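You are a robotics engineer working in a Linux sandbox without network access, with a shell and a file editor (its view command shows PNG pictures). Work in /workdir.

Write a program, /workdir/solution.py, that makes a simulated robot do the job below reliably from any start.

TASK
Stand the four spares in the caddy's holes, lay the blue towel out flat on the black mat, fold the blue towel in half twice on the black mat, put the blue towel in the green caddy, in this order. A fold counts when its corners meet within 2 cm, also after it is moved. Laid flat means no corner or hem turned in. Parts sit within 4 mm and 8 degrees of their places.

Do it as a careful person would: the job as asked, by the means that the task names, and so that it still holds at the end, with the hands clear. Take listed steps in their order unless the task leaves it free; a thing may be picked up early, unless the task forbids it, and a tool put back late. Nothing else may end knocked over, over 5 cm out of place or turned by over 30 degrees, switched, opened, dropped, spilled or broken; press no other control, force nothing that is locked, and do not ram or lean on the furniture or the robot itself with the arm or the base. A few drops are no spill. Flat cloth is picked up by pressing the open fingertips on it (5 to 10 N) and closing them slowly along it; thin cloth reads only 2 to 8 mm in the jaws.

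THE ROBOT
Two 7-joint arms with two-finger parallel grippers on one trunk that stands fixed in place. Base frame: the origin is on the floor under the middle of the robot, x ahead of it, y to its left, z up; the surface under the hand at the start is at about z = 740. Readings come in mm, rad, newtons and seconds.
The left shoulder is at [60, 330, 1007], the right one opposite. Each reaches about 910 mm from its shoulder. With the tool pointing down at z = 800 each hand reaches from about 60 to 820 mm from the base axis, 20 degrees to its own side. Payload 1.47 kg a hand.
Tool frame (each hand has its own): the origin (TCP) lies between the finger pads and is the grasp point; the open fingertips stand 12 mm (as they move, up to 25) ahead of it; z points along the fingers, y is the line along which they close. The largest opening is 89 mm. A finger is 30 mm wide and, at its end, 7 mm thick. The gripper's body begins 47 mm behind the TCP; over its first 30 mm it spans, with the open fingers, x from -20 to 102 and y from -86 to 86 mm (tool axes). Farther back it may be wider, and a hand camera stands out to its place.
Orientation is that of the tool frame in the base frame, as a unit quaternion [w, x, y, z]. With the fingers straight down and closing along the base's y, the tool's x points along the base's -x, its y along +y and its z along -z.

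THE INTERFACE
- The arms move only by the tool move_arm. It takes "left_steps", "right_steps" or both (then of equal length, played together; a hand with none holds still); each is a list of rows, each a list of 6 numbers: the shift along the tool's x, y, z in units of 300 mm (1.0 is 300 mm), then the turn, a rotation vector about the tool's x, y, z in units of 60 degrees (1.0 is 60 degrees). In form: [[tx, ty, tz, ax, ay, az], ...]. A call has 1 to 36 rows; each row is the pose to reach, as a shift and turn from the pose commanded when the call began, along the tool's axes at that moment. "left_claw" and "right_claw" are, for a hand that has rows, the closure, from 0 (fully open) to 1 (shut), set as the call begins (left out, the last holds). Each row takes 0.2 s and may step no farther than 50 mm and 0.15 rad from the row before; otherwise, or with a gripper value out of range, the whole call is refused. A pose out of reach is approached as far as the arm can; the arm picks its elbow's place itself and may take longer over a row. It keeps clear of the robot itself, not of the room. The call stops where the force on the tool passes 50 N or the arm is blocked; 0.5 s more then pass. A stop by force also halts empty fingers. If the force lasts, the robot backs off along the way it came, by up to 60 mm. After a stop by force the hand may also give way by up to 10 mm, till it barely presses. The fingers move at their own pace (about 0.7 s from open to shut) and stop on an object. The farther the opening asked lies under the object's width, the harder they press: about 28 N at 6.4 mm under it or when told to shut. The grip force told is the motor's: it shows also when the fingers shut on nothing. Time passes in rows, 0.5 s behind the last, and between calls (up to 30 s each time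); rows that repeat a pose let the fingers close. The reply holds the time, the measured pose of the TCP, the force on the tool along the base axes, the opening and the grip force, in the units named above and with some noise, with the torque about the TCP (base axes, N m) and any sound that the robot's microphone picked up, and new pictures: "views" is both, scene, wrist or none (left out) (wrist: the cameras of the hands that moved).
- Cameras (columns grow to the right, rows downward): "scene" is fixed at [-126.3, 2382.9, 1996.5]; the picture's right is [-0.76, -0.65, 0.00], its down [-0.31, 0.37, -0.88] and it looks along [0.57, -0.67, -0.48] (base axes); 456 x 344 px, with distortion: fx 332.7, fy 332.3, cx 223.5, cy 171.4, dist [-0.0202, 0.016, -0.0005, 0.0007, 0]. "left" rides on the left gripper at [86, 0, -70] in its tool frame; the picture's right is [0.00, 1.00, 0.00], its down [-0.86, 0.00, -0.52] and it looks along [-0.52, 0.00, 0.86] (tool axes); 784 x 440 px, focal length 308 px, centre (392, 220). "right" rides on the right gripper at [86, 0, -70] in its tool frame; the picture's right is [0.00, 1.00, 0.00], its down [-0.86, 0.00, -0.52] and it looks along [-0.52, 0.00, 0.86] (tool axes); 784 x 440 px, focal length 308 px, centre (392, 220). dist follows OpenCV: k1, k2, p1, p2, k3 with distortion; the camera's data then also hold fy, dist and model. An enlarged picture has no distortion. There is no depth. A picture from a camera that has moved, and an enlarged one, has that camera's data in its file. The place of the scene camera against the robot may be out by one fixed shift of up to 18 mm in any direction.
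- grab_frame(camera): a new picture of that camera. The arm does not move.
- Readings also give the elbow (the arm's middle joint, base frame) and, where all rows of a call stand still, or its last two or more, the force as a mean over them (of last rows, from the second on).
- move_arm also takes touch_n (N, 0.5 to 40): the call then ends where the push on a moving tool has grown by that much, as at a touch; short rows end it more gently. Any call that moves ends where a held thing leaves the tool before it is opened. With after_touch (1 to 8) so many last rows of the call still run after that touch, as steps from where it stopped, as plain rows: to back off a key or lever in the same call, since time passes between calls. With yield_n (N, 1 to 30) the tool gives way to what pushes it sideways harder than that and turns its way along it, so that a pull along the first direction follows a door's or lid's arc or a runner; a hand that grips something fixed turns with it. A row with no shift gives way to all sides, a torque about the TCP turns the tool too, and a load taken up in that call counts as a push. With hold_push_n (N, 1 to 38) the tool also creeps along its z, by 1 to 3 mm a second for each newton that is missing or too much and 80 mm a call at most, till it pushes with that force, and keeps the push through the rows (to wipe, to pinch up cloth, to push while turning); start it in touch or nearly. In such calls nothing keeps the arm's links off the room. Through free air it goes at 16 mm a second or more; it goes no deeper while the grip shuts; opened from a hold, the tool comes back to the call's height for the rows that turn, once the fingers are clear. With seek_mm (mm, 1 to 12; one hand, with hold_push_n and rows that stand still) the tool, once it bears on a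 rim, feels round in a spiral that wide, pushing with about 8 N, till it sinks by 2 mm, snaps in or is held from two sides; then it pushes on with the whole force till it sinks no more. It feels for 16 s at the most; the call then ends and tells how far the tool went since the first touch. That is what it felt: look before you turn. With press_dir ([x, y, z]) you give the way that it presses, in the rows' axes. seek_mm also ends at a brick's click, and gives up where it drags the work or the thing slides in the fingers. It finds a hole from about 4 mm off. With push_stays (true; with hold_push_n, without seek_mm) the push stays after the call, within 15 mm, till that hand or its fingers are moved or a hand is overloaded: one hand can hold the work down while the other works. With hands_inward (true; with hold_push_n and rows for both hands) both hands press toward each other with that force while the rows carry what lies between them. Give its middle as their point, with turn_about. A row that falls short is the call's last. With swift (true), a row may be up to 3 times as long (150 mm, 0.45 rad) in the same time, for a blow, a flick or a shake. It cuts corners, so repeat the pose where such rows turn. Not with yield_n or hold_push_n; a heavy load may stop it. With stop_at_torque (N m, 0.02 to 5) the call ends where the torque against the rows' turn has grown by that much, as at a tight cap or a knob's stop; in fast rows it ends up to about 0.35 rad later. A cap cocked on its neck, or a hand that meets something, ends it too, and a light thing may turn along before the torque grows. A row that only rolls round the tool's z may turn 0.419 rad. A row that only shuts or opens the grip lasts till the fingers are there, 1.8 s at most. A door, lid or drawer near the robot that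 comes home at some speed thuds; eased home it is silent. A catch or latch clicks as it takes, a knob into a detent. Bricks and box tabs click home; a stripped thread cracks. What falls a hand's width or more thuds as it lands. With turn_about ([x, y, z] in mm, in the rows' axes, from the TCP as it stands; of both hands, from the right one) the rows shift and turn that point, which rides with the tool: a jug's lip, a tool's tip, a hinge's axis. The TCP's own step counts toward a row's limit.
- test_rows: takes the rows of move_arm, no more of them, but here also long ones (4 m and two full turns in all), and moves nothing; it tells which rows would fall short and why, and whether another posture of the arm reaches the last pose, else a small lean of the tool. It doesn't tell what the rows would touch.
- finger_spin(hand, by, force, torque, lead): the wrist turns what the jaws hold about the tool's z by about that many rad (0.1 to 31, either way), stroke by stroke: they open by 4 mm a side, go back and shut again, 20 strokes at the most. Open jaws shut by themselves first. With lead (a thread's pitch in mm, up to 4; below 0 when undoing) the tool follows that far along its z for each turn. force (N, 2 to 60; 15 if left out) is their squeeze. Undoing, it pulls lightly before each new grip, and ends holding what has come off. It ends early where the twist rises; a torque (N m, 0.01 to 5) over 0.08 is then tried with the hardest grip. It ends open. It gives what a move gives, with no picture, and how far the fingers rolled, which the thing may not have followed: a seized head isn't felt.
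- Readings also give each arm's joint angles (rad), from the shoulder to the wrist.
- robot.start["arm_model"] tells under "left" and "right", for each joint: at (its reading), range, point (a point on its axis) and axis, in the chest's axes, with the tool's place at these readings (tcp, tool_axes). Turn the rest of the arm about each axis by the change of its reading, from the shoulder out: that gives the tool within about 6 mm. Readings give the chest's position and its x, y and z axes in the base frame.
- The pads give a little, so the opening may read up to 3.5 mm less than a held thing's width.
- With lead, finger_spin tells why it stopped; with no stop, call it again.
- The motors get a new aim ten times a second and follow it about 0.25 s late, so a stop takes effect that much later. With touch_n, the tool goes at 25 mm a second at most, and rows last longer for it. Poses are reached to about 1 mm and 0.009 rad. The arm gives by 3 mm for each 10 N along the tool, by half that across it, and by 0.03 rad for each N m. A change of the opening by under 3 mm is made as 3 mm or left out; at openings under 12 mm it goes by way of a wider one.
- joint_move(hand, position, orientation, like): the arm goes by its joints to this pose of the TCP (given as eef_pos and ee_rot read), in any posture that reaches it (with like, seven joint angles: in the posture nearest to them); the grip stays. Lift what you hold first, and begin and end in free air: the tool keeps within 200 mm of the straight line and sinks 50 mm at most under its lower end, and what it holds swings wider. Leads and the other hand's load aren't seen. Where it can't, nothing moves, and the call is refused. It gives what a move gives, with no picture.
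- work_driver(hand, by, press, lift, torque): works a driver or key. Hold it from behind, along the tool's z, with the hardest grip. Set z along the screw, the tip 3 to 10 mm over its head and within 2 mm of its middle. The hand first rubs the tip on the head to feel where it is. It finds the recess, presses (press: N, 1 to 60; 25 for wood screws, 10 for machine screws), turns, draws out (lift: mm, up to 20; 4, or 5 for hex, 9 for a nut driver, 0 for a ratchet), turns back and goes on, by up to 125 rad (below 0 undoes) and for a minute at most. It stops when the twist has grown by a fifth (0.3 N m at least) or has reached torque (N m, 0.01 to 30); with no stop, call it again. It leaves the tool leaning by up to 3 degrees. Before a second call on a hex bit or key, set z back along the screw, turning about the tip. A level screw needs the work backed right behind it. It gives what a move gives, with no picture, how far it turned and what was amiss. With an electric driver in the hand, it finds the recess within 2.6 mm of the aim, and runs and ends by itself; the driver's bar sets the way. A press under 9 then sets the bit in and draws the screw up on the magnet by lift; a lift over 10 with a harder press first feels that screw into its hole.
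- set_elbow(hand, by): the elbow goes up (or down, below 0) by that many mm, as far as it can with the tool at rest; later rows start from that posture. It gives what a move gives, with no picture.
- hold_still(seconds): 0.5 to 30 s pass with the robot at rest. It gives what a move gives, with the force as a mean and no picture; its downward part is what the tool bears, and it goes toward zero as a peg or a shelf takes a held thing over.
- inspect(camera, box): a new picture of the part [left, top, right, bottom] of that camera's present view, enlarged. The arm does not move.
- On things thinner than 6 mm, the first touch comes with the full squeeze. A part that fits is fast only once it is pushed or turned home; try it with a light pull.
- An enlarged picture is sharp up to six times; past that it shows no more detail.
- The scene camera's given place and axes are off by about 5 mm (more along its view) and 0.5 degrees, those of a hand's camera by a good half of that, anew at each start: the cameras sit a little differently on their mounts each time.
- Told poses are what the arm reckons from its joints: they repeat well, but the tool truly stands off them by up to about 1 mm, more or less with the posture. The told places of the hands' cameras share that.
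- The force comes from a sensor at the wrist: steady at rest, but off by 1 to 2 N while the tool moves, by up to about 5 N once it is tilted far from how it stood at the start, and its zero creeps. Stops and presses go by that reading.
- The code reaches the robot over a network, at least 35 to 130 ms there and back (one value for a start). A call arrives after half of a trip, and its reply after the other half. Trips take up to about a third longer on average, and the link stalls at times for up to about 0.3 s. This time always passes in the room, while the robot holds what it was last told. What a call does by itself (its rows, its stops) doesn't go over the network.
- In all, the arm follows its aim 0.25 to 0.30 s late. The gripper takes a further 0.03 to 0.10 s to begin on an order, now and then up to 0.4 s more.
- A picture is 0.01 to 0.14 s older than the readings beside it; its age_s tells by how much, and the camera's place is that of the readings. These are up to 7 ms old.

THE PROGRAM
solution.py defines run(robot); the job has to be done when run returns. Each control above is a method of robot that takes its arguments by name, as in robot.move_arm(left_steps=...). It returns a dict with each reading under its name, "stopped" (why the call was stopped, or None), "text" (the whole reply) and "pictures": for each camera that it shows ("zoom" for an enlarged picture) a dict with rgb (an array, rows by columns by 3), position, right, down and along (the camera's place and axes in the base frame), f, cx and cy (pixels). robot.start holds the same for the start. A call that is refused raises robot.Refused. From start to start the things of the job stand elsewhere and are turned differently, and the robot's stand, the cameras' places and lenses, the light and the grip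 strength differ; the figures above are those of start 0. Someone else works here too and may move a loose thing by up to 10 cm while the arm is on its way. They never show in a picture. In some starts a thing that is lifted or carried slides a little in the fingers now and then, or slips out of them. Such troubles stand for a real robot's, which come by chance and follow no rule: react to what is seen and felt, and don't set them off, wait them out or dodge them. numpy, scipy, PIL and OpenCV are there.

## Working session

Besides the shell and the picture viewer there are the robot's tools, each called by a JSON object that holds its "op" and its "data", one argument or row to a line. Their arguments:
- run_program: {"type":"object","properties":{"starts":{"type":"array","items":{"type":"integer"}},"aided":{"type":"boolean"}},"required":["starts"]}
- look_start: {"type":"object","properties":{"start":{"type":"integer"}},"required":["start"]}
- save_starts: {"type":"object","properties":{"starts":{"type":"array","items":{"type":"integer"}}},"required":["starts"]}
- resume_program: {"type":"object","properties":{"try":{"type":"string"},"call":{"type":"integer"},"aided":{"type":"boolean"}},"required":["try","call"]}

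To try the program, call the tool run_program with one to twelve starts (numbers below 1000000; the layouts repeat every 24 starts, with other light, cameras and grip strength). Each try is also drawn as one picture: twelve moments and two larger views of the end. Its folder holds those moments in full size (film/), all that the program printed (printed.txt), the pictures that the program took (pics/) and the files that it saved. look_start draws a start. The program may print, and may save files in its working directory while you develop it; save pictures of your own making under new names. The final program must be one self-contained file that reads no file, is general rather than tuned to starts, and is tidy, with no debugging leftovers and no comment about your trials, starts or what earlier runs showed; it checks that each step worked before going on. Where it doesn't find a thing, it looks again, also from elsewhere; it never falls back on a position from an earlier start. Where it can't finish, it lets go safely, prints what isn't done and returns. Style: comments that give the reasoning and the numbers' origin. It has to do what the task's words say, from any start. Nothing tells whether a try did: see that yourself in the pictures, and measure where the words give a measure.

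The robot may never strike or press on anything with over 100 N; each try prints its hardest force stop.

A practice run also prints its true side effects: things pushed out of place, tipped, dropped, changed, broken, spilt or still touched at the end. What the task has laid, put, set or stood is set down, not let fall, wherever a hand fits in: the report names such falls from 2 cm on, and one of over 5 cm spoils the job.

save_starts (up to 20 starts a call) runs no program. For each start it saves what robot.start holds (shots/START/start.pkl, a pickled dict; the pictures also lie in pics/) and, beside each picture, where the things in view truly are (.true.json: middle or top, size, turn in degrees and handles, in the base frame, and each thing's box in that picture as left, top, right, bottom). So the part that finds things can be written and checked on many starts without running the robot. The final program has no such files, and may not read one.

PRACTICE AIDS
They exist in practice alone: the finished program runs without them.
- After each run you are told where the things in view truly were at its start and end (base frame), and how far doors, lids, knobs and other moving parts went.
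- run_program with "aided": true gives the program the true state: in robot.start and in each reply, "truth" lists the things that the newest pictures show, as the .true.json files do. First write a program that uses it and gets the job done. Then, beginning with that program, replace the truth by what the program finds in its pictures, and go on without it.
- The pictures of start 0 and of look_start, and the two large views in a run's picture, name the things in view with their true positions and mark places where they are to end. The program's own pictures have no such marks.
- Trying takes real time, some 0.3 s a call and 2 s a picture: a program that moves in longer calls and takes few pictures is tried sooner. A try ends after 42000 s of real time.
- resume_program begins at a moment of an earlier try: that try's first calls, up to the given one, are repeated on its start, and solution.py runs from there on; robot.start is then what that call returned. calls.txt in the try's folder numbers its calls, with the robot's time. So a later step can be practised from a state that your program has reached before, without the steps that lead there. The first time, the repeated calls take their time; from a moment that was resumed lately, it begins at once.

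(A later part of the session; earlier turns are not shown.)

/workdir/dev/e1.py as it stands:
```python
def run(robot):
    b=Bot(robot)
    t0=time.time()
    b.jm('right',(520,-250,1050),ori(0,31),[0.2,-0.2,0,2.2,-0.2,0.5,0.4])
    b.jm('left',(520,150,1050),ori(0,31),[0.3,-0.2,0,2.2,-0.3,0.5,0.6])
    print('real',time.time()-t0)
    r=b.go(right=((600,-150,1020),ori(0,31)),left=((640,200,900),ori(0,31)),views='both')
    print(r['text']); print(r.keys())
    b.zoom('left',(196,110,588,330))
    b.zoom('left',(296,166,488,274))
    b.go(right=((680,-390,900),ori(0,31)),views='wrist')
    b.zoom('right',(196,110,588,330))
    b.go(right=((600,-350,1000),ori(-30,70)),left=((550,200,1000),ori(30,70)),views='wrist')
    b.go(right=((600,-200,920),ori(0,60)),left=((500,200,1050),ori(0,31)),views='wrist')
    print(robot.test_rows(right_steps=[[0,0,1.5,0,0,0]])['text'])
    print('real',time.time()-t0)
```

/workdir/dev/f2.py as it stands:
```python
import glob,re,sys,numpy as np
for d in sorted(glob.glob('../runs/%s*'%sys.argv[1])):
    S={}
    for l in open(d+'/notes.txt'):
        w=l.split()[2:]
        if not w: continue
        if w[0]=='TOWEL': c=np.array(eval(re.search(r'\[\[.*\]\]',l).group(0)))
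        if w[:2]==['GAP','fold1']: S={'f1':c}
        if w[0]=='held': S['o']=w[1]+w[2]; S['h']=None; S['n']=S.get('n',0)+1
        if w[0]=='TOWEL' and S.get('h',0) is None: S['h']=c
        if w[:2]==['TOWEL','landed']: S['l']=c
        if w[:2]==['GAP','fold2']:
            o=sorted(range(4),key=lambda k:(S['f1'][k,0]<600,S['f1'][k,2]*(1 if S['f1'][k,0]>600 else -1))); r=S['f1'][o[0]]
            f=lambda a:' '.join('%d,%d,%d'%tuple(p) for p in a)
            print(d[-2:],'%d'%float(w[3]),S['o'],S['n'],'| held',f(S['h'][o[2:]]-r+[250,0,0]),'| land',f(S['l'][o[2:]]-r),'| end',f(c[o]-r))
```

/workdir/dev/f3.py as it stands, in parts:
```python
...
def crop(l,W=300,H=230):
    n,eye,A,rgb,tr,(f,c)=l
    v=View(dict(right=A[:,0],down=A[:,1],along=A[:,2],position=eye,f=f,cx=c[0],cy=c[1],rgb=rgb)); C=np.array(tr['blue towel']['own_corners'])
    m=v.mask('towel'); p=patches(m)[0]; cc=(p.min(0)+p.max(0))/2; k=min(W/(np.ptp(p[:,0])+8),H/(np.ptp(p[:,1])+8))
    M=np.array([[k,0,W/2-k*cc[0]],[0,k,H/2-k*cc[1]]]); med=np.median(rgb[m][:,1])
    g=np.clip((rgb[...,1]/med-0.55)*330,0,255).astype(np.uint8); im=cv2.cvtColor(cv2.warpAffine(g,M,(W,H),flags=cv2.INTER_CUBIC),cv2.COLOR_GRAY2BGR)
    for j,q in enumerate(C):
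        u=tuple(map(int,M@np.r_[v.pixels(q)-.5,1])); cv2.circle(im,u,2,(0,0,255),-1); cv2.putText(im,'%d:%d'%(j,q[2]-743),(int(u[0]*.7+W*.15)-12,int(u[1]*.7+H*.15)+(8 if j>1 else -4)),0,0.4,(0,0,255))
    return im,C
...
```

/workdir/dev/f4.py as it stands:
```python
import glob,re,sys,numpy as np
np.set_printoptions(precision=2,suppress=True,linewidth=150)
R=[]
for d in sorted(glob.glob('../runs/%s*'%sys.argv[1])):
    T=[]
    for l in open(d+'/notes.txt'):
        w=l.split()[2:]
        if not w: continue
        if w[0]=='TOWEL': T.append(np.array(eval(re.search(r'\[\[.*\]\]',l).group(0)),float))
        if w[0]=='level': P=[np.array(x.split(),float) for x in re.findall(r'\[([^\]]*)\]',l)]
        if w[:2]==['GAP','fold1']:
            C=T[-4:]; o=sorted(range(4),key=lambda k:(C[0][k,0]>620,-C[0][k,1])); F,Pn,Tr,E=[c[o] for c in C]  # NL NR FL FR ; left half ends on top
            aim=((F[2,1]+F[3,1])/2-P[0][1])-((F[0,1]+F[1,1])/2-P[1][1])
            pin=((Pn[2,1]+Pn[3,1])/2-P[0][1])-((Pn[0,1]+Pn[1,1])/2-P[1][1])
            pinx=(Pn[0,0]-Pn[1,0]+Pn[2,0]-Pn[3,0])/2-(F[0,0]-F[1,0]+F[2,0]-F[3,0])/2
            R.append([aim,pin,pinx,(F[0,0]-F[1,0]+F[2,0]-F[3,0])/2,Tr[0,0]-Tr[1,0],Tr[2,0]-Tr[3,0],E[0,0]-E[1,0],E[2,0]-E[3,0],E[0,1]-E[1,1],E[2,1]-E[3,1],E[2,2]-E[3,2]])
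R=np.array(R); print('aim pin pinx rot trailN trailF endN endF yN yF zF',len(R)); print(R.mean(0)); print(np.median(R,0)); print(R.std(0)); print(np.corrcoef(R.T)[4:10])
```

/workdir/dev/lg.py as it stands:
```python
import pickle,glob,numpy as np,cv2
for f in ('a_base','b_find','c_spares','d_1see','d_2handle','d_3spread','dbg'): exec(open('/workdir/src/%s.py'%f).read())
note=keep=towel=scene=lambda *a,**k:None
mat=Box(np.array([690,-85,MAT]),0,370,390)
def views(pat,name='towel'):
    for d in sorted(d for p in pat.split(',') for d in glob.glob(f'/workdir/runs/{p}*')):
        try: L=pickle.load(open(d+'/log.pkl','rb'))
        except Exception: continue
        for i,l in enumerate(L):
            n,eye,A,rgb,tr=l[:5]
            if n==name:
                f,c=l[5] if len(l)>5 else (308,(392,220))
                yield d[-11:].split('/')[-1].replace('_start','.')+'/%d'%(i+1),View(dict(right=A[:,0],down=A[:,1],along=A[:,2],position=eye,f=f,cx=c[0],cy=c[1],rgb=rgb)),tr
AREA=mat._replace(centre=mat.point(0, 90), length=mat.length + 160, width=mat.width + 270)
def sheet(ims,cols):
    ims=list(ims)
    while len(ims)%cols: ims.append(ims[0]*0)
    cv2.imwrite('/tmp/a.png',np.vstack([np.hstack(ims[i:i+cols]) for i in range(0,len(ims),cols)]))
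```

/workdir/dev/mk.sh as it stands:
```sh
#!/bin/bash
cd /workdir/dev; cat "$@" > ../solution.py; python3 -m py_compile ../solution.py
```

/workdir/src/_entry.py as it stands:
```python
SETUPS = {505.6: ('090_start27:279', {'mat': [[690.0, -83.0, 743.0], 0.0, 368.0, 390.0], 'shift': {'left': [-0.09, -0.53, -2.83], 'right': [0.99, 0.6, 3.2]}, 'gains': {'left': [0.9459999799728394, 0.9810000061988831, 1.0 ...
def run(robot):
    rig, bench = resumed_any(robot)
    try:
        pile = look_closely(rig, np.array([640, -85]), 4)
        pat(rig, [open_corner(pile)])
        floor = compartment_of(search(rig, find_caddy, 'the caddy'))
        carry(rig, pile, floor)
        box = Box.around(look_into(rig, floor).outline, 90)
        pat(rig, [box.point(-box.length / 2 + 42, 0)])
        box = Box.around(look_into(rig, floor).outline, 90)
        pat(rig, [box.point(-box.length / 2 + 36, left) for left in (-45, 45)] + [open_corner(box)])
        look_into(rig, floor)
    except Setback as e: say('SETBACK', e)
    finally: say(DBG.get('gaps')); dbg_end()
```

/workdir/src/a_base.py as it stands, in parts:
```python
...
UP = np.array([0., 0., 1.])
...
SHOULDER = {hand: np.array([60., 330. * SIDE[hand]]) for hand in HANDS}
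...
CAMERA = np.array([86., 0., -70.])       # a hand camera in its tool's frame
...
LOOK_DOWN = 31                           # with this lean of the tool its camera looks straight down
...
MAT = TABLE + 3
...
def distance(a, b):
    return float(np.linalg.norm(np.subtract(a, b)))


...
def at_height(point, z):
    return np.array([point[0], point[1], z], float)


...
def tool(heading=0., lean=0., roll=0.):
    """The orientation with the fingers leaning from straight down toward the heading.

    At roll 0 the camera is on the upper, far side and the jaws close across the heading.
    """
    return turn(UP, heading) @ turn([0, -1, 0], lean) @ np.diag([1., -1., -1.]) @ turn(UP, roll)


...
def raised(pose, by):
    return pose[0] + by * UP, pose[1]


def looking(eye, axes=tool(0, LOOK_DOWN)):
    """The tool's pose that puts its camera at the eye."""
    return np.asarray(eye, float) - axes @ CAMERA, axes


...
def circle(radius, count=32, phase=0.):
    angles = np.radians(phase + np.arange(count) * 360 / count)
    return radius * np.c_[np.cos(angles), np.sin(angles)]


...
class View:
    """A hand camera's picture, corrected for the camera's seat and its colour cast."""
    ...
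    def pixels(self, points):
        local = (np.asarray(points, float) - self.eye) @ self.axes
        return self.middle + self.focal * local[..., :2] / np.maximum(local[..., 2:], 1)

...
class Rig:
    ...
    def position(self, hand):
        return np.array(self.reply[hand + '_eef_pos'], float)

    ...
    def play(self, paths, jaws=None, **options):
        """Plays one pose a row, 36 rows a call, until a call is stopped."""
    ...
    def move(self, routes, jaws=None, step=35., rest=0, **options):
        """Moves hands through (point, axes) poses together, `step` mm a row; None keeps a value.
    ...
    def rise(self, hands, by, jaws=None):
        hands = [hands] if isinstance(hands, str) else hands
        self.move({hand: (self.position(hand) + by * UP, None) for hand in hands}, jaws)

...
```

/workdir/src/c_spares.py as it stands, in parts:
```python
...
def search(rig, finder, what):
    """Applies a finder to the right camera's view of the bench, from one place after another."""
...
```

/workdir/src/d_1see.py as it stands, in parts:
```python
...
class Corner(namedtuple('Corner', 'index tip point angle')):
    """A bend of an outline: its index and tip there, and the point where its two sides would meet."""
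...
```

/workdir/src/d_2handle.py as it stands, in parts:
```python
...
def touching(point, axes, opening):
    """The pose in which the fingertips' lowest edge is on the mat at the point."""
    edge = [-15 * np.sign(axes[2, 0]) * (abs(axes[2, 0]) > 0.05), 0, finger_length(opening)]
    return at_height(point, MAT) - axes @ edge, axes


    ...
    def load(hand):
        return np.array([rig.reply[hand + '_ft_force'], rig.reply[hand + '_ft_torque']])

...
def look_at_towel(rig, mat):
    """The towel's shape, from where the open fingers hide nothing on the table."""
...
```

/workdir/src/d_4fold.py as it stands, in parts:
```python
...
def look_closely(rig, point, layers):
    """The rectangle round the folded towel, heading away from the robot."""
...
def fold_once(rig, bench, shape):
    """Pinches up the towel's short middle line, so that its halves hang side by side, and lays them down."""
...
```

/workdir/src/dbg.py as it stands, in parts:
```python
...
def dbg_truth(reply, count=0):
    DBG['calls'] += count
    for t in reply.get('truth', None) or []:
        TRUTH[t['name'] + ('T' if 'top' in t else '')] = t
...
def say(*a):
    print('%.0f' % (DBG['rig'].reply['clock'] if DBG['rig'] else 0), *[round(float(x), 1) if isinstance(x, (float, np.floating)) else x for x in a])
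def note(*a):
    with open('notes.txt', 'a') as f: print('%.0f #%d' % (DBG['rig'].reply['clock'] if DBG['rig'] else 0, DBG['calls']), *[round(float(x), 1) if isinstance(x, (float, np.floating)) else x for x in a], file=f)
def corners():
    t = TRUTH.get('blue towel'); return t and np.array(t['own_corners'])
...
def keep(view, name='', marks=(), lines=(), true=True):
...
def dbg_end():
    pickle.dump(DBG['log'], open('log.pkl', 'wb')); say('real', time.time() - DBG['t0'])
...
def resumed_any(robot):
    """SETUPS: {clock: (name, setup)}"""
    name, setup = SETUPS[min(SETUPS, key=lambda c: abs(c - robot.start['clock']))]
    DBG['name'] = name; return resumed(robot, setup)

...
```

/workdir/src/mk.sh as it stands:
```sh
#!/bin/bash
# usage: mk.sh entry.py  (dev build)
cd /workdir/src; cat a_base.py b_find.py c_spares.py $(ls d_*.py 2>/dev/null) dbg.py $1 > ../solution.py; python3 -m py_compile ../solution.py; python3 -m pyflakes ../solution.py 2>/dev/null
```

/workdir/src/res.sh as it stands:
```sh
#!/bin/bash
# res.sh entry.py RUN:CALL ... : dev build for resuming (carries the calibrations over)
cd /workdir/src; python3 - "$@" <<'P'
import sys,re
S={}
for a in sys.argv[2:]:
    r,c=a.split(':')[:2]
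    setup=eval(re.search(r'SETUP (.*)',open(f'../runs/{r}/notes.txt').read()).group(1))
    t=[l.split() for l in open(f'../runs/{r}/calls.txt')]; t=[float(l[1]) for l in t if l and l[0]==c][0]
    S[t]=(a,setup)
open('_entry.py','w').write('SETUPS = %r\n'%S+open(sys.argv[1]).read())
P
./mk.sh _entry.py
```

```bash
cd /workdir; cat src/e1.py src/e4.py; cd dev; python3 f4.py 090_; python3 f4.py 093_
```

```text
def wrench(rig, hand):
    return np.array(rig.reply[hand + '_ft_force']), np.array(rig.reply[hand + '_ft_torque'])

def zoom(rig, hand, name, box=(262, 130, 522, 330)):
    r = rig.robot.inspect(camera=hand, box=list(box)); dbg_truth(r, 1); keep(View(r['pictures']['zoom'], rig.shift[hand], rig.gains[hand]), name)

def pinch2(rig, spots, opening=42):
    poses = {hand: touching(*spot, opening) for hand, spot in spots.items()}
    rig.move({hand: [raised(pose, 110), raised(pose, 20)] for hand, pose in poses.items()}, opening, rest=2)
    zero = {h: wrench(rig, h) for h in spots}
    rig.move({hand: raised(pose, 3) for hand, pose in poses.items()}, step=5, touch_n=5)
    rig.play({hand: [rig.pose(hand)] * 2 for hand in spots}, opening, hold_push_n=8)
    for k in range(4):
        tilt = {}
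        for h in spots:
            f, t = (a - b for a, b in zip(wrench(rig, h), zero[h])); R = rig.axes(h)
            arm = 1000 * (t @ R[:, 0]) / -(f @ R[:, 2])
            note(h, 'F', f, 'T', t * 100, 'arm', arm, rig.position(h))
            if abs(arm) > 12: tilt[h] = np.sign(arm) * (1.2, 0.6, 0.4, 0.3)[k]
        if not tilt: break
        rig.play({h: [(rig.position(h), rig.axes(h) @ turn([1, 0, 0], tilt.get(h, 0)))] * 2 for h in spots}, opening, hold_push_n=8)
    rig.play({hand: [rig.pose(hand)] * 2 for hand in spots}, 0, hold_push_n=8)
    rig.rise(list(spots), 40)
    note('pinch', [rig.opening(hand) for hand in spots]); towel('pinched')
    check_cloth(rig, spots)

def across(y, span, *stages):
    return {hand: [(np.array([x, y + SIDE[hand] * span / 2, MAT + height]), tool(0, lean, 90 * SIDE[hand])) for x, height, lean in stages] for hand in HANDS}

def drag(rig, spots, shift):
    axes = tool(0, 15)
    poses = {hand: touching(spot, axes, PINCH) for hand, spot in spots.items()}
    rig.move({hand: [raised(pose, 110), raised(pose, 20)] for hand, pose in poses.items()}, PINCH)
    rig.move({hand: raised(pose, 3) for hand, pose in poses.items()}, step=5, touch_n=4)
    down = (axes.T @ -UP).tolist()
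    rig.play({hand: [rig.pose(hand)] * 2 for hand in spots}, hold_push_n=4, press_dir=down)
    rig.move({hand: (rig.position(hand) + shift, None) for hand in spots}, step=12, hold_push_n=4, press_dir=down)
    note('dragged', [(rig.position(h), rig.reply[h + '_ft_force']) for h in spots], rig.stopped)
    rig.rise(list(spots), 70)

def run(robot):
    rig, mat = resumed_any(robot)
    try:
        shape = look_at_towel(rig, mat)
        l, r = sorted(sorted(shape.corners, key=lambda c: c.point[0])[:2], key=lambda c: -c.point[1])
        way = unit(l.point - r.point); inward = np.cross(way, UP); hd = heading_of(inward)
        pinch2(rig, {'left': (l.point - 17 * way + 26 * inward, tool(hd, 0, 90)), 'right': (r.point + 17 * way + 26 * inward, tool(hd, 0, -90))})
        span = distance(l.point, r.point) - 34 - 15
        rig.move(across(-20, span, (590, 330, 0)))
        span = stretch(rig, DIAGONAL)
        scene('hung')
        y, near = mat.centre[1], mat.point(-mat.length / 2)[0]
        if 'flip' in DBG['name']:
            rig.move(across(y, span, (near - 85, 330, 0), (near - 85, 90, 0)), rest=2)
            rig.move(across(y, span, (near + 150, 60, 5), (near + 225, 30, 10)), step=25)
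        else:
            rig.move(across(y, span, (near + 300, 290, 35), (near + 300, 250, 35)), rest=2)
            rig.move(across(y, span, (near + 105, 80, 5), (near - 55, 55, 0), (near - 55, 26, 0)), step=25)
        for h in HANDS: zoom(rig, h, 'down')
        rig.grip(HANDS, 30)
        rig.rise(HANDS, 70)
        shape = look_at_towel(rig, mat)
        l, r = sorted(sorted(shape.corners, key=lambda c: -c.point[0])[:2], key=lambda c: -c.point[1])
        drag(rig, {'left': l.point + [-12, -36, 0], 'right': r.point + [-12, 36, 0]}, np.array([near + 275 - l.point[0], 0, 0]))
        shape = look_at_towel(rig, mat); note(shape.area * 100, TRUTH['blue towel']['lies_open'] * 100)
    except Setback as e: say('SETBACK', e)
    finally: dbg_end()
OVERHANG = 28
def fold_once(rig, bench, shape):
    box = Box.around([corner.point for corner in shape.corners])
    ends = sorted(shape.corners, key=lambda corner: box.local(corner.point)[0])
    near, far = (np.mean([corner.point for corner in pair], 0) for pair in (ends[:2], ends[2:]))
    way = unit(far - near); heading = heading_of(way)
    spots = {'left': (near + 8 * way, tool(heading, 28)), 'right': (far - 25 * way, tool(heading, 15))}
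    for hand in HANDS[::-1]: rig.posture(hand, raised(touching(*spots[hand], PINCH), 110))
    pinch(rig, spots)
    inset = {'left': (rig.position('left') - near) @ way, 'right': (rig.position('right') - near) @ way}
    def route(*stages):
        return {hand: [(np.array([bench.edge - OVERHANG + inset[hand] - 4 * (hand == 'right'), hems - back, MAT + height]),
                        turn([1, 0, 0], lean) @ tool(0, {'left': 28, 'right': 15}[hand])) for back, height, lean in stages] for hand in HANDS}
    hems = bench.mat.centre[1] + 160
    rig.move({hand: (rig.position(hand) + 175 * UP, None) for hand in HANDS})
    rig.move(route((-5, 215, 0), (-15, 185, 0)), rest=3)
    towel('hung'); keep(rig.view('left'), 'hung')
    rig.move(route((85, 90, 8), (LENGTH / 2 - 5, 38, 15)), step=20)
    check_cloth(rig, HANDS)
    release(rig, HANDS)
    return look_closely(rig, at_height((bench.edge + 100, hems - 87), MAT), 2)

def gripping(hand, tip, pitch, opening=0.):
    axes = turn([0, 1, 0], pitch) @ turn(UP, -15 * SIDE[hand]) @ tool(0, 90, -90 * SIDE[hand])
    return np.array(tip, float) - axes @ [0, -SIDE[hand] * opening / 2, finger_length(opening)], axes

def fold_again(rig, bench, half):
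    ys = {hand: half.point(-100, SIDE[hand] * (LENGTH / 4 - 16))[1] for hand in HANDS}
    def poses(back, lift, opening, pitch=29): return {hand: gripping(hand, (bench.edge - back, ys[hand], TABLE + 2 + lift), pitch, opening) for hand in HANDS}
    def routes(*stages): return {hand: [poses(*stage)[hand] for stage in stages] for hand in HANDS}
    for hand in HANDS[::-1]:
        high = (bench.edge + 20, ys[hand] + 40 * SIDE[hand], MAT + 210)
        rig.posture(hand, outstretched(hand, high, 25))
    rig.move(routes((50, 150, 75), (50, 40, 75), (50, -42, 75)), 75)
    for h in HANDS: keep(rig.view(h), 'before')
    rig.move(routes((7, -42, 75), (7, -28, 75), (14, 0, 75)), step=5, touch_n=4)
    say(rig.stopped); towel('scooped')
    for opening in (50, 25, 0):
        rig.move(poses(14, 0, opening), opening, rest=2)
    say('held', [rig.opening(h) for h in HANDS]); towel('held')
    for h in HANDS: keep(rig.view(h), 'held')
    far = half.point(half.length / 2)[0] - 3
    start = bench.edge - 10; end = far - 14
    stages = [(bench.edge - (start + (end - start) * part), up, 0, pitch) for part, up, pitch in ((0.02, 25, 35), (0.12, 58, 45), (0.3, 82, 58), (0.5, 90, 70), (0.7, 80, 82), (0.88, 52, 92), (1, 16, 100))]
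    rig.move(routes(*stages), step=15, rest=1)
    towel('landed'); keep(rig.view('right'), 'landed')
    rig.grip(HANDS, 20)
    rig.move({hand: [(rig.position(hand) + [25, 0, 8], None), (rig.position(hand) + [25, 0, 80], None)] for hand in HANDS}, step=15)
    return look_closely(rig, at_height((far - 62, half.centre[1]), MAT), 4)

def run(robot):
    global SKEW
    SKEW = 0
    rig, bench = resumed_any(robot)
    try:
        shape = look_at_towel(rig, bench.mat)
        half = fold_once(rig, bench, shape)
        pile = fold_again(rig, bench, half)
    except Setback as e: say('SETBACK', e)
    finally: say(DBG.get('gaps')); dbg_end()
aim pin pinx rot trailN trailF endN endF yN yF zF 11
[-1.95  0.14 -2.73  0.23  0.64  1.73 -2.55  0.    6.45  2.55  6.82]
[-2.1  1.4 -1.5  0.   1.  -2.  -3.  -2.   5.   1.   8. ]
[2.49 3.18 3.26 6.49 6.   9.02 7.13 6.13 4.7  4.27 4.59]
[[-0.27  0.37 -0.19 -0.04  1.    0.52  0.7   0.49 -0.31 -0.11  0.01]
 [ 0.24  0.27  0.58 -0.1   0.52  1.    0.76  0.97  0.2  -0.03  0.22]
 [ 0.02  0.25  0.25  0.28  0.7   0.76  1.    0.8   0.16 -0.28  0.18]
 [ 0.33  0.32  0.59 -0.09  0.49  0.97  0.8   1.    0.22 -0.09  0.26]
 [ 0.35  0.16  0.32  0.12 -0.31  0.2   0.16  0.22  1.    0.16 -0.09]
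 [ 0.54  0.53  0.1  -0.34 -0.11 -0.03 -0.28 -0.09  0.16  1.   -0.05]]
aim pin pinx rot trailN trailF endN endF yN yF zF 46
[-3.03 -2.32 -1.05  1.65  1.15  3.67 -4.39  0.91  7.3   4.59  4.8 ]
[-3.2 -2.4 -1.5  1.  -1.   2.5 -5.  -3.   5.5  2.5  4. ]
[ 3.04  4.54  4.51  5.52  9.78  9.91  6.26 10.25  7.54  8.92  5.24]
[[ 0.43  0.19  0.47  0.01  1.    0.66  0.66  0.74  0.1   0.22 -0.36]
 [ 0.42  0.17  0.54 -0.18  0.66  1.    0.52  0.88  0.15  0.05 -0.41]
 [ 0.44  0.21  0.34 -0.16  0.66  0.52  1.    0.58  0.2   0.2  -0.22]
 [ 0.4   0.07  0.53 -0.08  0.74  0.88  0.58  1.    0.16 -0.04 -0.41]
 [ 0.09 -0.05  0.17  0.    0.1   0.15  0.2   0.16  1.    0.29 -0.18]
 [ 0.32  0.37  0.19 -0.16  0.22  0.05  0.2  -0.04  0.29  1.   -0.28]]
```

```bash
cd /workdir/src; mkdir -p old; mv e[1-9].py t[1-6].py old/; cp -r /workdir/src /workdir/src_bak1
cat >> dbg.py <<'E'

def ordered():
    """true corners NL NR FL FR (as they lay flat)"""
    c = corners()
    if 'order' not in DBG: DBG['order'] = sorted(range(4), key=lambda k: (c[k, 0] > c[:, 0].mean(), -c[k, 1]))
    return c[DBG['order']]
def state(tag):
    c = ordered(); note('ST', tag, 'N', (c[0] - c[1]).astype(int).tolist(), 'F', (c[2] - c[3]).astype(int).tolist(), c.astype(int).tolist())
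def zoom_at(rig, hand, point, half, name):
    p, R = rig.pose(hand); l = np.radians(LOOK_DOWN)
    A = R @ np.array([[0, 1, 0], [-np.cos(l), 0, -np.sin(l)], [-np.sin(l), 0, np.cos(l)]]).T
    q = (point - p - R @ CAMERA) @ A; u = np.array([392, 220]) + 308 * q[:2] / q[2]; k = 308 * half / q[2]
    box = [int(max(0, u[0] - k)), int(max(0, u[1] - k)), int(min(784, u[0] + k)), int(min(440, u[1] + k))]
    if box[2] - box[0] < 8 or box[3] - box[1] < 8: return
    r = rig.robot.inspect(camera=hand, box=box); dbg_truth(r, 1); v = View(r['pictures']['zoom'], rig.shift[hand], rig.gains[hand]); keep(v, name); return v
E
cat > x1.py <<'E'
def slide(rig, spot, shift, force=3):
    axes = tool(0, 12 * (distance(spot[:2], SHOULDER['right']) > 670))
    pose = touching(spot, axes, 0)
    rig.move({'right': [raised(pose, 90), raised(pose, 30)]}, 0)
    rig.move({'right': raised(pose, 3)}, step=5, touch_n=force)
    push = dict(hold_push_n=force, press_dir=(axes.T @ -UP).tolist())
    rig.play({'right': [rig.pose('right')] * 2}, **push); state('pressed')
    rig.move({'right': (rig.position('right') + at_height(shift, 0), None)}, step=4, **push); state('slid')
    rig.rise('right', 70); state('free')

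def run(robot):
    rig, bench = resumed_any(robot)
    try:
        shape = look_at_towel(rig, bench.mat); state('flat')
        c = ordered()
        for p in c: zoom_at(rig, 'right', p, 60, 'corner')
        off = np.array([0, 12, 0.])
        shape.corners = [Corner(0, p + off, p + off, 90) for p in c]
        half = fold_once(rig, bench, shape); state('fold1')
        c = ordered()
        for k in (1, 3):
            rig.move({'right': looking(at_height(c[k], MAT + 220) + [0, 40, 0])}, rest=2)
            zoom_at(rig, 'right', c[k] - [0, 20, 0], 60, 'pair')
        for k, inward in ((2, [-25, -15, 0]), (0, [48, -15, 0])):
            c = ordered(); slide(rig, c[k] + inward, c[k + 1] - c[k])
        look_closely(rig, half.centre, 2)
        c = ordered()
        for k in (1, 3):
            rig.move({'right': looking(at_height(c[k], MAT + 220) + [0, 40, 0])}, rest=2)
            zoom_at(rig, 'right', c[k] - [0, 20, 0], 60, 'pair')
        c = ordered(); slide(rig, c[2] + [-25, -15, 0], np.array([12, 0, 0.]))
        c = ordered(); slide(rig, c[0] + [48, -15, 0], np.array([-12, 0, 0.]))
        look_closely(rig, half.centre, 2)
    except Setback as e: say('SETBACK', e)
    finally: say(DBG.get('gaps')); dbg_end()
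E
./res.sh x1.py 093_start39:243 093_start44:203
```

```text
(no output)
```

{"op": "resume_program", "data": {
  "try": "093_start39",
  "call": 243,
  "aided": true
}}

```text
start 39: the program ran to its end; ended at 532 s after 64 calls; force stops 0; side effects: none; picture: runs/094_start39/film.png
truly, at the start (base frame, mm): grease pot middle [712.0, -32.0, 770.0], turned -89.0 degrees; oil phial middle [611.0, -135.0, 785.0], turned -79.0 degrees; plug carton middle [726.0, -142.0, 780.0], turned -99.0 degrees; tube spanner middle [703.0, -223.0, 778.0], turned -125.0 degrees; blue towel middle [727.0, 218.0, 759.0], its own corners [[699.0, 221.0, 741.0], [672.0, 152.0, 765.0], [665.0, 182.0, 772.0], [830.0, 277.0, 741.0]], 23% lying open; black mat top [690.0, -85.0, 743.0], turned -90.0 degrees; green caddy top [648.0, -405.0, 744.0], turned -90.0 degrees
truly, at the end (base frame, mm): grease pot middle [791.0, -341.0, 771.0], turned -103.0 degrees; oil phial middle [792.0, -390.0, 786.0], turned -90.0 degrees; plug carton middle [792.0, -432.0, 781.0], turned -89.0 degrees; tube spanner middle [793.0, -473.0, 779.0], turned -151.0 degrees; blue towel middle [572.0, -73.0, 742.0], its own corners [[463.0, 2.0, 708.0], [691.0, 14.0, 747.0], [697.0, 11.0, 747.0], [469.0, 3.0, 706.0]], 47% lying open; black mat top [690.0, -85.0, 743.0], turned -90.0 degrees; green caddy top [645.0, -406.0, 744.0], turned -89.0 degrees; green caddy middle [672.0, -405.0, 757.0], turned -89.0 degrees
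532 ['fold1 26/25', 'fold1 8/4', 'fold1 6/6']
532 real 1316.9
```

{"op": "resume_program", "data": {
  "try": "093_start44",
  "call": 203,
  "aided": true
}}

```text
start 44: the program ran to its end; ended at 450 s after 64 calls; force stops 0; side effects: none; picture: runs/095_start44/film.png
truly, at the start (base frame, mm): grease pot middle [593.0, -143.0, 770.0], turned -111.0 degrees; oil phial middle [715.0, -130.0, 785.0], turned -65.0 degrees; plug carton middle [743.0, -186.0, 780.0], turned -61.0 degrees; tube spanner middle [590.0, -204.0, 778.0], turned -57.0 degrees; blue towel middle [727.0, 218.0, 759.0], its own corners [[699.0, 221.0, 741.0], [672.0, 152.0, 765.0], [665.0, 182.0, 772.0], [830.0, 277.0, 741.0]], 23% lying open; black mat top [690.0, -85.0, 743.0], turned -90.0 degrees; green caddy top [648.0, -405.0, 744.0], turned -90.0 degrees; green caddy middle [675.0, -405.0, 757.0], turned -90.0 degrees
truly, at the end (base frame, mm): grease pot middle [795.0, -340.0, 771.0], turned -122.0 degrees; oil phial middle [794.0, -391.0, 786.0], turned -75.0 degrees; plug carton middle [794.0, -433.0, 781.0], turned -90.0 degrees; tube spanner middle [795.0, -474.0, 779.0], turned -87.0 degrees; blue towel middle [576.0, -69.0, 743.0], its own corners [[467.0, 16.0, 716.0], [703.0, 9.0, 745.0], [705.0, 13.0, 747.0], [459.0, 15.0, 722.0]], 48% lying open; black mat top [690.0, -85.0, 743.0], turned -90.0 degrees; green caddy top [647.0, -405.0, 744.0], turned -90.0 degrees; green caddy middle [674.0, -405.0, 757.0], turned -90.0 degrees
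450 ['fold1 30/29', 'fold1 11/6', 'fold1 10/8']
450 real 1178.2
```

```bash
cd /workdir; ls -ld --time-style=full-iso runs/09[4-9]*; grep -hE " ST |SETBACK" runs/09[45]*/notes.txt
```

```text
drwxr-xr-x 4 agent agent 4096 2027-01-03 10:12:04.077708647 +0000 runs/094_start39
drwxr-xr-x 4 agent agent 4096 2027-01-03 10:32:29.057653634 +0000 runs/095_start44
446 #4 ST flat N [2, 348, 0] F [-3, 351, -2] [[518, 92, 744], [516, -256, 744], [771, 92, 744], [774, -259, 746]]
483 #28 ST fold1 N [-7, -25, 7] F [7, -23, 12] [[461, -23, 713], [468, 2, 706], [694, -15, 756], [687, 8, 744]]
492 #35 ST pressed N [-7, -25, 7] F [1, -22, -4] [[461, -23, 713], [468, 2, 706], [694, -15, 749], [693, 7, 753]]
494 #36 ST slid N [-9, -24, 1] F [-4, -5, -1] [[460, -21, 707], [469, 3, 706], [690, 5, 750], [694, 10, 751]]
496 #37 ST free N [-8, -24, 1] F [-8, -4, -2] [[461, -21, 707], [469, 3, 706], [688, 4, 751], [696, 8, 753]]
501 #40 ST pressed N [-8, -24, 2] F [-8, -4, -2] [[460, -21, 708], [468, 3, 706], [688, 4, 751], [696, 8, 753]]
503 #41 ST slid N [-3, 2, 7] F [-2, -4, -1] [[465, 5, 713], [468, 3, 706], [694, 5, 751], [696, 9, 752]]
504 #42 ST free N [-4, 2, 7] F [-2, -4, -1] [[465, 5, 713], [469, 3, 706], [694, 5, 751], [696, 9, 752]]
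518 #53 ST pressed N [-4, 2, 7] F [-1, -5, -1] [[465, 5, 713], [469, 3, 706], [694, 5, 750], [695, 10, 751]]
519 #54 ST slid N [-2, 4, 10] F [6, -5, 0] [[465, 7, 717], [467, 3, 707], [703, 6, 747], [697, 11, 747]]
520 #55 ST free N [-3, 4, 10] F [5, -5, -2] [[465, 7, 716], [468, 3, 706], [702, 5, 748], [697, 10, 750]]
526 #58 ST pressed N [-3, 4, 10] F [5, -5, -2] [[465, 7, 716], [468, 3, 706], [702, 5, 748], [697, 10, 750]]
527 #59 ST slid N [-5, 0, 2] F [-5, 2, 1] [[464, 3, 708], [469, 3, 706], [692, 13, 748], [697, 11, 747]]
528 #60 ST free N [-6, -1, 2] F [-6, 3, 0] [[463, 2, 708], [469, 3, 706], [691, 14, 747], [697, 11, 747]]
360 #4 ST flat N [-10, 349, 2] F [-8, 346, -6] [[519, 85, 746], [529, -264, 744], [774, 93, 744], [782, -253, 750]]
401 #28 ST fold1 N [-1, -29, 8] F [5, -23, -1] [[459, -15, 727], [460, 14, 719], [707, -15, 745], [702, 8, 746]]
411 #35 ST pressed N [-1, -29, 8] F [5, -24, 0] [[459, -15, 727], [460, 14, 719], [707, -15, 746], [702, 9, 746]]
412 #36 ST slid N [-2, -29, 5] F [2, -5, -1] [[458, -15, 724], [460, 14, 719], [704, 3, 747], [702, 8, 748]]
414 #37 ST free N [-3, -29, 4] F [-1, -4, 1] [[458, -15, 723], [461, 14, 719], [701, 5, 747], [702, 9, 746]]
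419 #40 ST pressed N [-2, -30, 2] F [-1, -4, 1] [[456, -16, 724], [458, 14, 722], [701, 5, 747], [702, 9, 746]]
421 #41 ST slid N [-5, -1, 10] F [6, -3, 0] [[457, 15, 729], [462, 16, 719], [708, 6, 746], [702, 9, 746]]
422 #42 ST free N [-5, -1, 10] F [6, -3, 0] [[459, 15, 727], [464, 16, 717], [708, 6, 746], [702, 9, 746]]
436 #53 ST pressed N [-5, -1, 10] F [5, -3, 4] [[459, 15, 727], [464, 16, 717], [708, 6, 748], [703, 9, 744]]
437 #54 ST slid N [1, 4, 19] F [13, -1, 4] [[463, 20, 738], [462, 16, 719], [716, 8, 748], [703, 9, 744]]
438 #55 ST free N [0, 3, 19] F [12, -4, 0] [[463, 19, 737], [463, 16, 718], [715, 5, 746], [703, 9, 746]]
444 #58 ST pressed N [-1, 2, 20] F [12, -4, 0] [[461, 19, 740], [462, 17, 720], [715, 5, 746], [703, 9, 746]]
445 #59 ST slid N [-8, -1, 6] F [2, 3, 2] [[458, 16, 724], [466, 17, 718], [705, 12, 747], [703, 9, 745]]
446 #60 ST free N [-8, -1, 6] F [2, 4, 2] [[459, 15, 722], [467, 16, 716], [705, 13, 747], [703, 9, 745]]
```

```bash
cd /workdir/dev; cat > zs.py <<'E'
import sys,re
from lg import *
# zs.py RUNS regex cols size [slice] [gain]: kept pictures, raw, contrast-stretched, with true corners
ims=[];S=int(sys.argv[4])
for d in sorted((d for p in sys.argv[1].split(',') for d in glob.glob(f'/workdir/runs/{p}*')),key=lambda d:(d.split('_')[0],int(d.split('start')[-1]))):
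    try: L=pickle.load(open(d+'/log.pkl','rb'))
    except Exception: continue
    ps=[(i,l) for i,l in enumerate(L) if re.search(sys.argv[2],l[0])]
    if len(sys.argv)>5: ps=eval('ps[%s]'%sys.argv[5])
    for i,(n,eye,A,rgb,tr,(f,c)) in ps:
        v=View(dict(right=A[:,0],down=A[:,1],along=A[:,2],position=eye,f=f,cx=c[0],cy=c[1],rgb=rgb)); k=S/max(rgb.shape[:2])
        im=np.zeros((S,S,3),np.uint8); r=cv2.resize(rgb[...,::-1],None,fx=k,fy=k,interpolation=cv2.INTER_AREA); im[:r.shape[0],:r.shape[1]]=r[:S,:S]
        if 'blue towel' in tr:
          for j,q in enumerate(tr['blue towel']['own_corners']): cv2.circle(im,tuple(map(int,np.clip(k*v.pixels(q),-99,9999))),2,(0,0,255),1)
        cv2.putText(im,'%s/%d %s %s'%(d.split('start')[-1],i+1,n,rgb.shape[1]),(5,14),0,0.45,(0,255,255)); ims.append(im)
print(len(ims)); sheet(ims,int(sys.argv[3]))
E
python3 zs.py 094,095 'corner|pair' 4 380
```

```text
16
```

View /tmp/a.png

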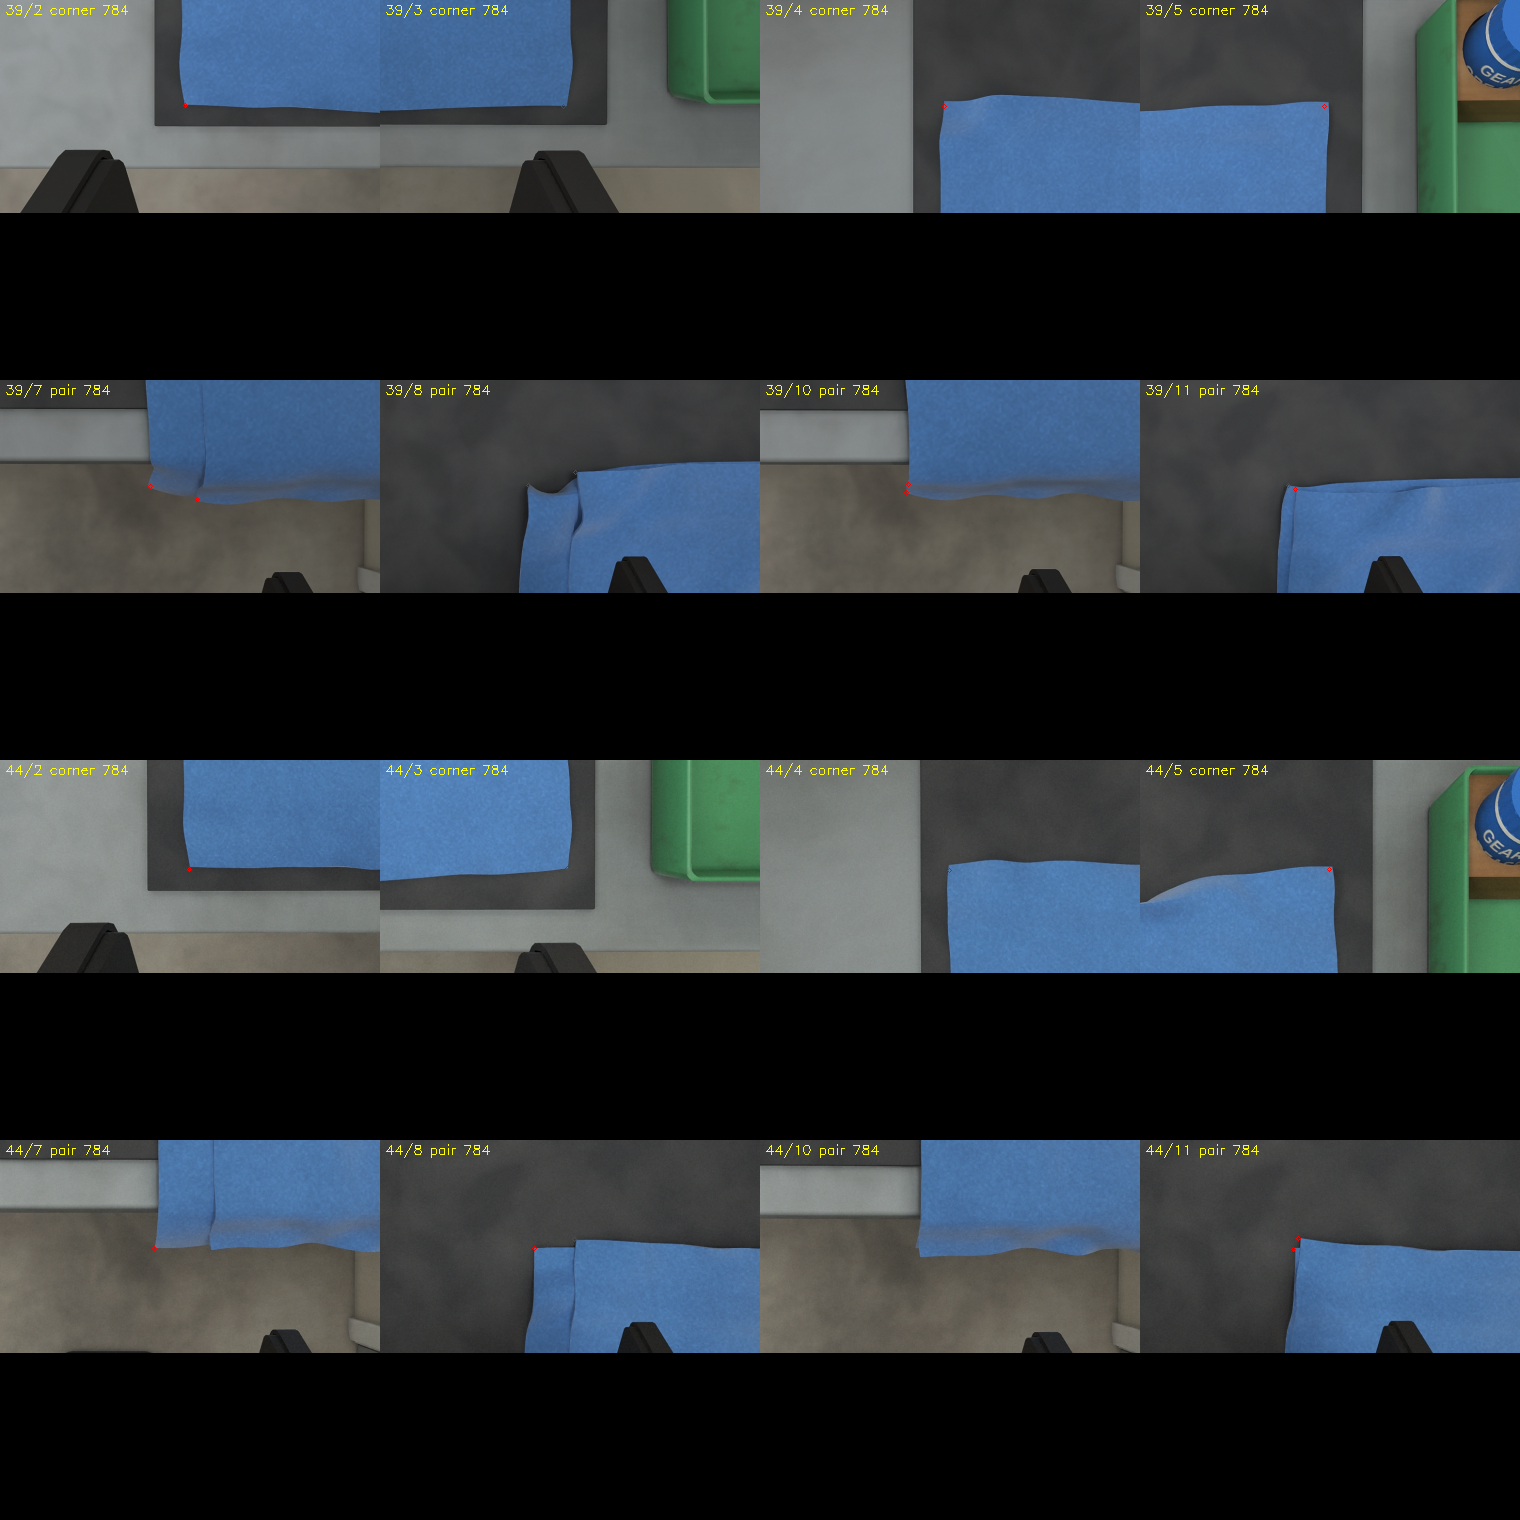

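```bash
cd /workdir/dev; cat > f5.py <<'E'
import glob,re,sys,numpy as np
from itertools import combinations
np.set_printoptions(precision=0,suppress=True,linewidth=150)
g=lambda c:max(np.linalg.norm((c[a]-c[b])[:2]) for a,b in combinations(range(4),2))
for d in sorted(d for p in sys.argv[1].split(',') for d in glob.glob('../runs/%s*'%p)):
    row=None
    for l in open(d+'/notes.txt'):
        w=l.split()[2:]
        if not w: continue
        if w[:2]==['GAP','fold2']: row=['f2 %d'%float(w[3])]; n=0
        if row is None: continue
        if w[0]=='pinch': row.append('op'+w[1])
        if w[0]=='level': n+=len([x for x in w if x[0]=='r'])
        if w[0]=='TOWEL' and w[1][0]!='[': row.append('%s %d'%(w[1][:4],g(np.array(eval(re.search(r'\[\[.*\]\]',l).group(0)),float))))
        if w[:2]==['GAP','patted']: row.append('p%d'%float(w[3]))
        if w[:2]==['GAP','in']: row.append('in %d/%d'%(float(w[2]),float(w[3])))
        if w[0] in('SETBACK','area') or sum(r[:3]=='in ' for r in row)==2:
            if len(row)>3: print(d[-11:],*row,n)
            row=None
    if row and len(row)>3: print(d[-11:],*row,n)
E
python3 f5.py 089,090,093; python3 f2.py 093_
```

```text
090_start24 f2 16 op[9.2] pinc 14 turn 42 befo 45 on 44 laid 22 in 29/22 11
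090_start25 f2 8 op[6.8] pinc 8 turn 6 befo 7 on 7 laid 5 in 13/6 11
090_start26 f2 10 op[4.8] pinc 13 turn 8 befo 8 on 7 laid 9 in 10/10 11
090_start27 f2 12 op[4.8] pinc 11 turn 6 befo 8 on 9 laid 11 in 20/9 8
090_start28 f2 6 op[4.7] pinc 6 turn 12 befo 9 on 9 laid 11 in 16/12 8
090_start29 f2 12 op[4.7] pinc 11 turn 10 befo 12 on 12 laid 14 in 14/12 9
090_start30 f2 13 op[9.2] pinc 10 turn 38 befo 38 on 41 laid 12 in 23/12 11
090_start31 f2 20 op[8.3] pinc 18 turn 21 befo 20 on 16 laid 20 in 23/20 9
090_start32 f2 27 op[4.7] pinc 30 turn 27 befo 27 on 27 laid 26 in 25/25 9
090_start34 f2 18 op[9.2] pinc 13 turn 42 befo 41 on 41 laid 36 in 37/37 9
090_start35 f2 6 op[6.0] pinc 7 turn 9 befo 9 on 10 laid 7 in 11/9 9
093_start36 f2 12 p12 p10 op[7.2] pinc 9 turn 4 befo 5 on 6 laid 11 in 20/13 p12 p10 p10 p10 p15 in 20/15 9
093_start37 f2 8 p8 p7 op[9.7] pinc 10 turn 15 befo 14 on 15 laid 24 in 26/26 p30 p31 p32 p32 p33 in 33/33 9
093_start37 f2 9 p9 p10 op[7.3] pinc 6 turn 8 befo 10 on 10 laid 11 in 16/12 p12 p13 p12 p12 p12 in 14/12 9
093_start38 f2 7 p7 p7 op[5.1] pinc 4 turn 18 befo 17 on 18 laid 22 in 24/22 p21 p19 p19 p19 p19 in 20/19 9
093_start39 f2 15 p15 p15 op[9.6] pinc 12 turn 35 befo 33 on 32 laid 31 in 32/32 p31 p31 p31 p31 p31 in 31/31 9
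093_start40 f2 21 p21 p21 op[5.3] pinc 16 turn 14 befo 14 on 19 laid 14 in 17/14 p17 p15 p15 p15 p17 in 19/17 11
093_start41 f2 18 p18 p19 op[4.9] pinc 18 turn 20 befo 15 on 13 laid 20 in 25/19 p19 p18 p19 p19 p15 in 19/15 8
093_start42 f2 20 p20 p22 op[9.1] pinc 15 turn 47 befo 46 on 47 laid 46 in 45/45 p43 p41 p42 p42 p42 in 42/42 9
093_start42 f2 27 p27 p27 op[9.9] pinc 28 turn 43 befo 37 on 33 laid 35 in 36/35 p36 p36 p36 p34 p35 in 38/35 8
093_start42 f2 21 p21 p21 op[9.1] pinc 14 turn 39 befo 38 on 38 8
093_start43 f2 7 p7 p7 op[4.1] pinc 9 9
093_start43 f2 6 p6 p6 op[8.4] pinc 7 turn 23 befo 21 on 21 laid 26 in 27/26 p20 p19 p19 p19 p19 in 21/19 11
093_start45 f2 27 p27 p27 op[10.5] pinc 22 turn 31 befo 30 on 29 laid 28 in 28/28 p28 p28 p28 p22 p23 in 23/23 8
093_start45 f2 13 p13 p13 op[4.3] pinc 13 9
093_start46 f2 32 p32 p32 op[9.2] pinc 31 turn 30 befo 29 on 26 laid 33 in 34/32 p32 p32 p31 p31 p31 in 32/31 9
36 26 [2.7,2.4] 1 | held -13,-6,10 2,-15,1 | land -25,-3,37 -27,-12,21 | end -3,2,0 -20,6,7 5,-3,13 -14,-8,13
36 12 [3.3,2.4] 1 | held -1,-2,4 12,-2,-5 | land -20,-3,21 -23,-4,7 | end -4,3,-2 3,2,2 1,-3,5 -9,0,17
37 8 [2.9,2.4] 1 | held 3,5,-2 -3,0,0 | land -18,6,17 -18,0,26 | end 0,2,-4 7,6,-1 4,6,0 3,3,8
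37 31 [2.9,2.4] 1 | held -8,7,9 0,0,4 | land -25,3,27 -27,-4,20 | end 0,0,0 31,-2,2 26,3,11 2,4,14
37 23 [2.9,2.9] 1 | held -11,-3,4 12,-5,-9 | land -25,-2,32 -27,-4,9 | end -6,1,0 -8,1,1 6,-1,3 -17,-1,16
37 9 [2.9,2.9] 1 | held 6,7,2 -1,1,5 | land -17,4,22 -17,-2,32 | end 0,1,1 9,3,4 2,4,5 3,1,16
38 7 [2.9,2.4] 1 | held -5,1,7 -6,-1,6 | land -25,4,29 -26,2,32 | end -1,1,0 1,3,1 -2,4,4 -6,3,13
39 15 [2.4,2.8] 1 | held -1,1,-1 2,-4,-3 | land -26,-2,18 -26,-7,16 | end 0,0,-1 -5,-1,3 -8,-3,9 -15,-5,7
40 24 [2.9,2.9] 2 | held -12,5,6 -3,-5,1 | land -25,7,34 -26,-2,26 | end -4,2,-1 -11,4,-2 6,9,6 -16,-2,13
40 21 [3.6,2.9] 1 | held 9,-10,2 -9,-1,12 | land -30,-6,20 -28,3,38 | end -1,0,0 -3,2,0 -11,-8,18 6,5,11
41 18 [2.3,2.7] 1 | held -11,4,6 12,1,-7 | land -27,2,31 -30,-2,8 | end -8,5,0 -9,5,3 -2,1,14 -20,-3,21
42 20 [2.3,2.7] 2 | held -13,10,7 0,2,0 | land -29,7,31 -30,0,18 | end -1,-1,0 -9,7,4 -9,11,16 -21,5,11
42 27 [2.3,2.7] 1 | held -12,12,7 -2,8,1 | land -31,15,31 -33,10,22 | end 2,0,0 -8,4,2 -10,13,0 -22,13,20
42 21 [2.7,2.3] 1 | held -7,6,7 -4,3,5 | land -31,8,22 -32,5,21 | end -1,0,0 -4,6,6 -13,8,3 -21,8,16
43 7 [2.4,2.9] 1 | held -8,1,4 -7,-3,3 | land -29,3,27 -30,-2,27 | end -8,3,0 -10,5,3 -7,5,5 -9,-2,12
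43 6 [2.9,2.9] 1 | held 4,14,-12 2,10,-12 | land -13,15,10 -14,11,14 | end 4,13,-18 5,18,-16 8,18,-6 6,16,-5
44 12 [2.9,2.4] 3 | held -3,-2,4 -7,-6,5 | land -24,0,25 -25,-4,31 | end -3,-4,0 -13,-4,0 -1,0,3 -4,1,10
45 14 [2.8,3.1] 3 | held -1,5,7 -2,1,7 | land -22,10,28 -22,6,31 | end -1,-2,0 -2,0,2 1,12,2 -2,11,15
45 24 [2.8,2.8] 1 | held 20,17,5 14,12,7 | land -10,20,24 -11,14,33 | end -1,1,0 16,18,3 8,20,9 9,17,18
45 22 [2.8,3.1] 1 | held -11,2,3 -4,-2,-2 | land -24,3,29 -26,-1,22 | end -5,1,-2 -15,3,-4 7,6,4 -6,0,8
45 27 [2.8,2.8] 1 | held -8,15,9 -3,13,5 | land -28,18,26 -30,15,22 | end 1,0,0 -2,8,2 -7,17,9 -20,17,10
45 13 [2.5,2.8] 1 | held -3,0,-2 6,-8,-8 | land -22,7,25 -23,-1,15 | end -3,3,-1 -3,4,1 0,10,4 -12,3,3
46 32 [2.0,2.4] 1 | held 0,4,1 6,-24,-10 | land -21,1,23 -31,-26,15 | end -3,2,0 -5,5,2 -2,0,13 -22,-23,16
```

```bash
cd /workdir/dev; python3 tc.py 090_start24,090_start30,090_start34,090_start28,093_start39 '^(close|over|in)' 6 300 '1:7'
```

```text
30
```

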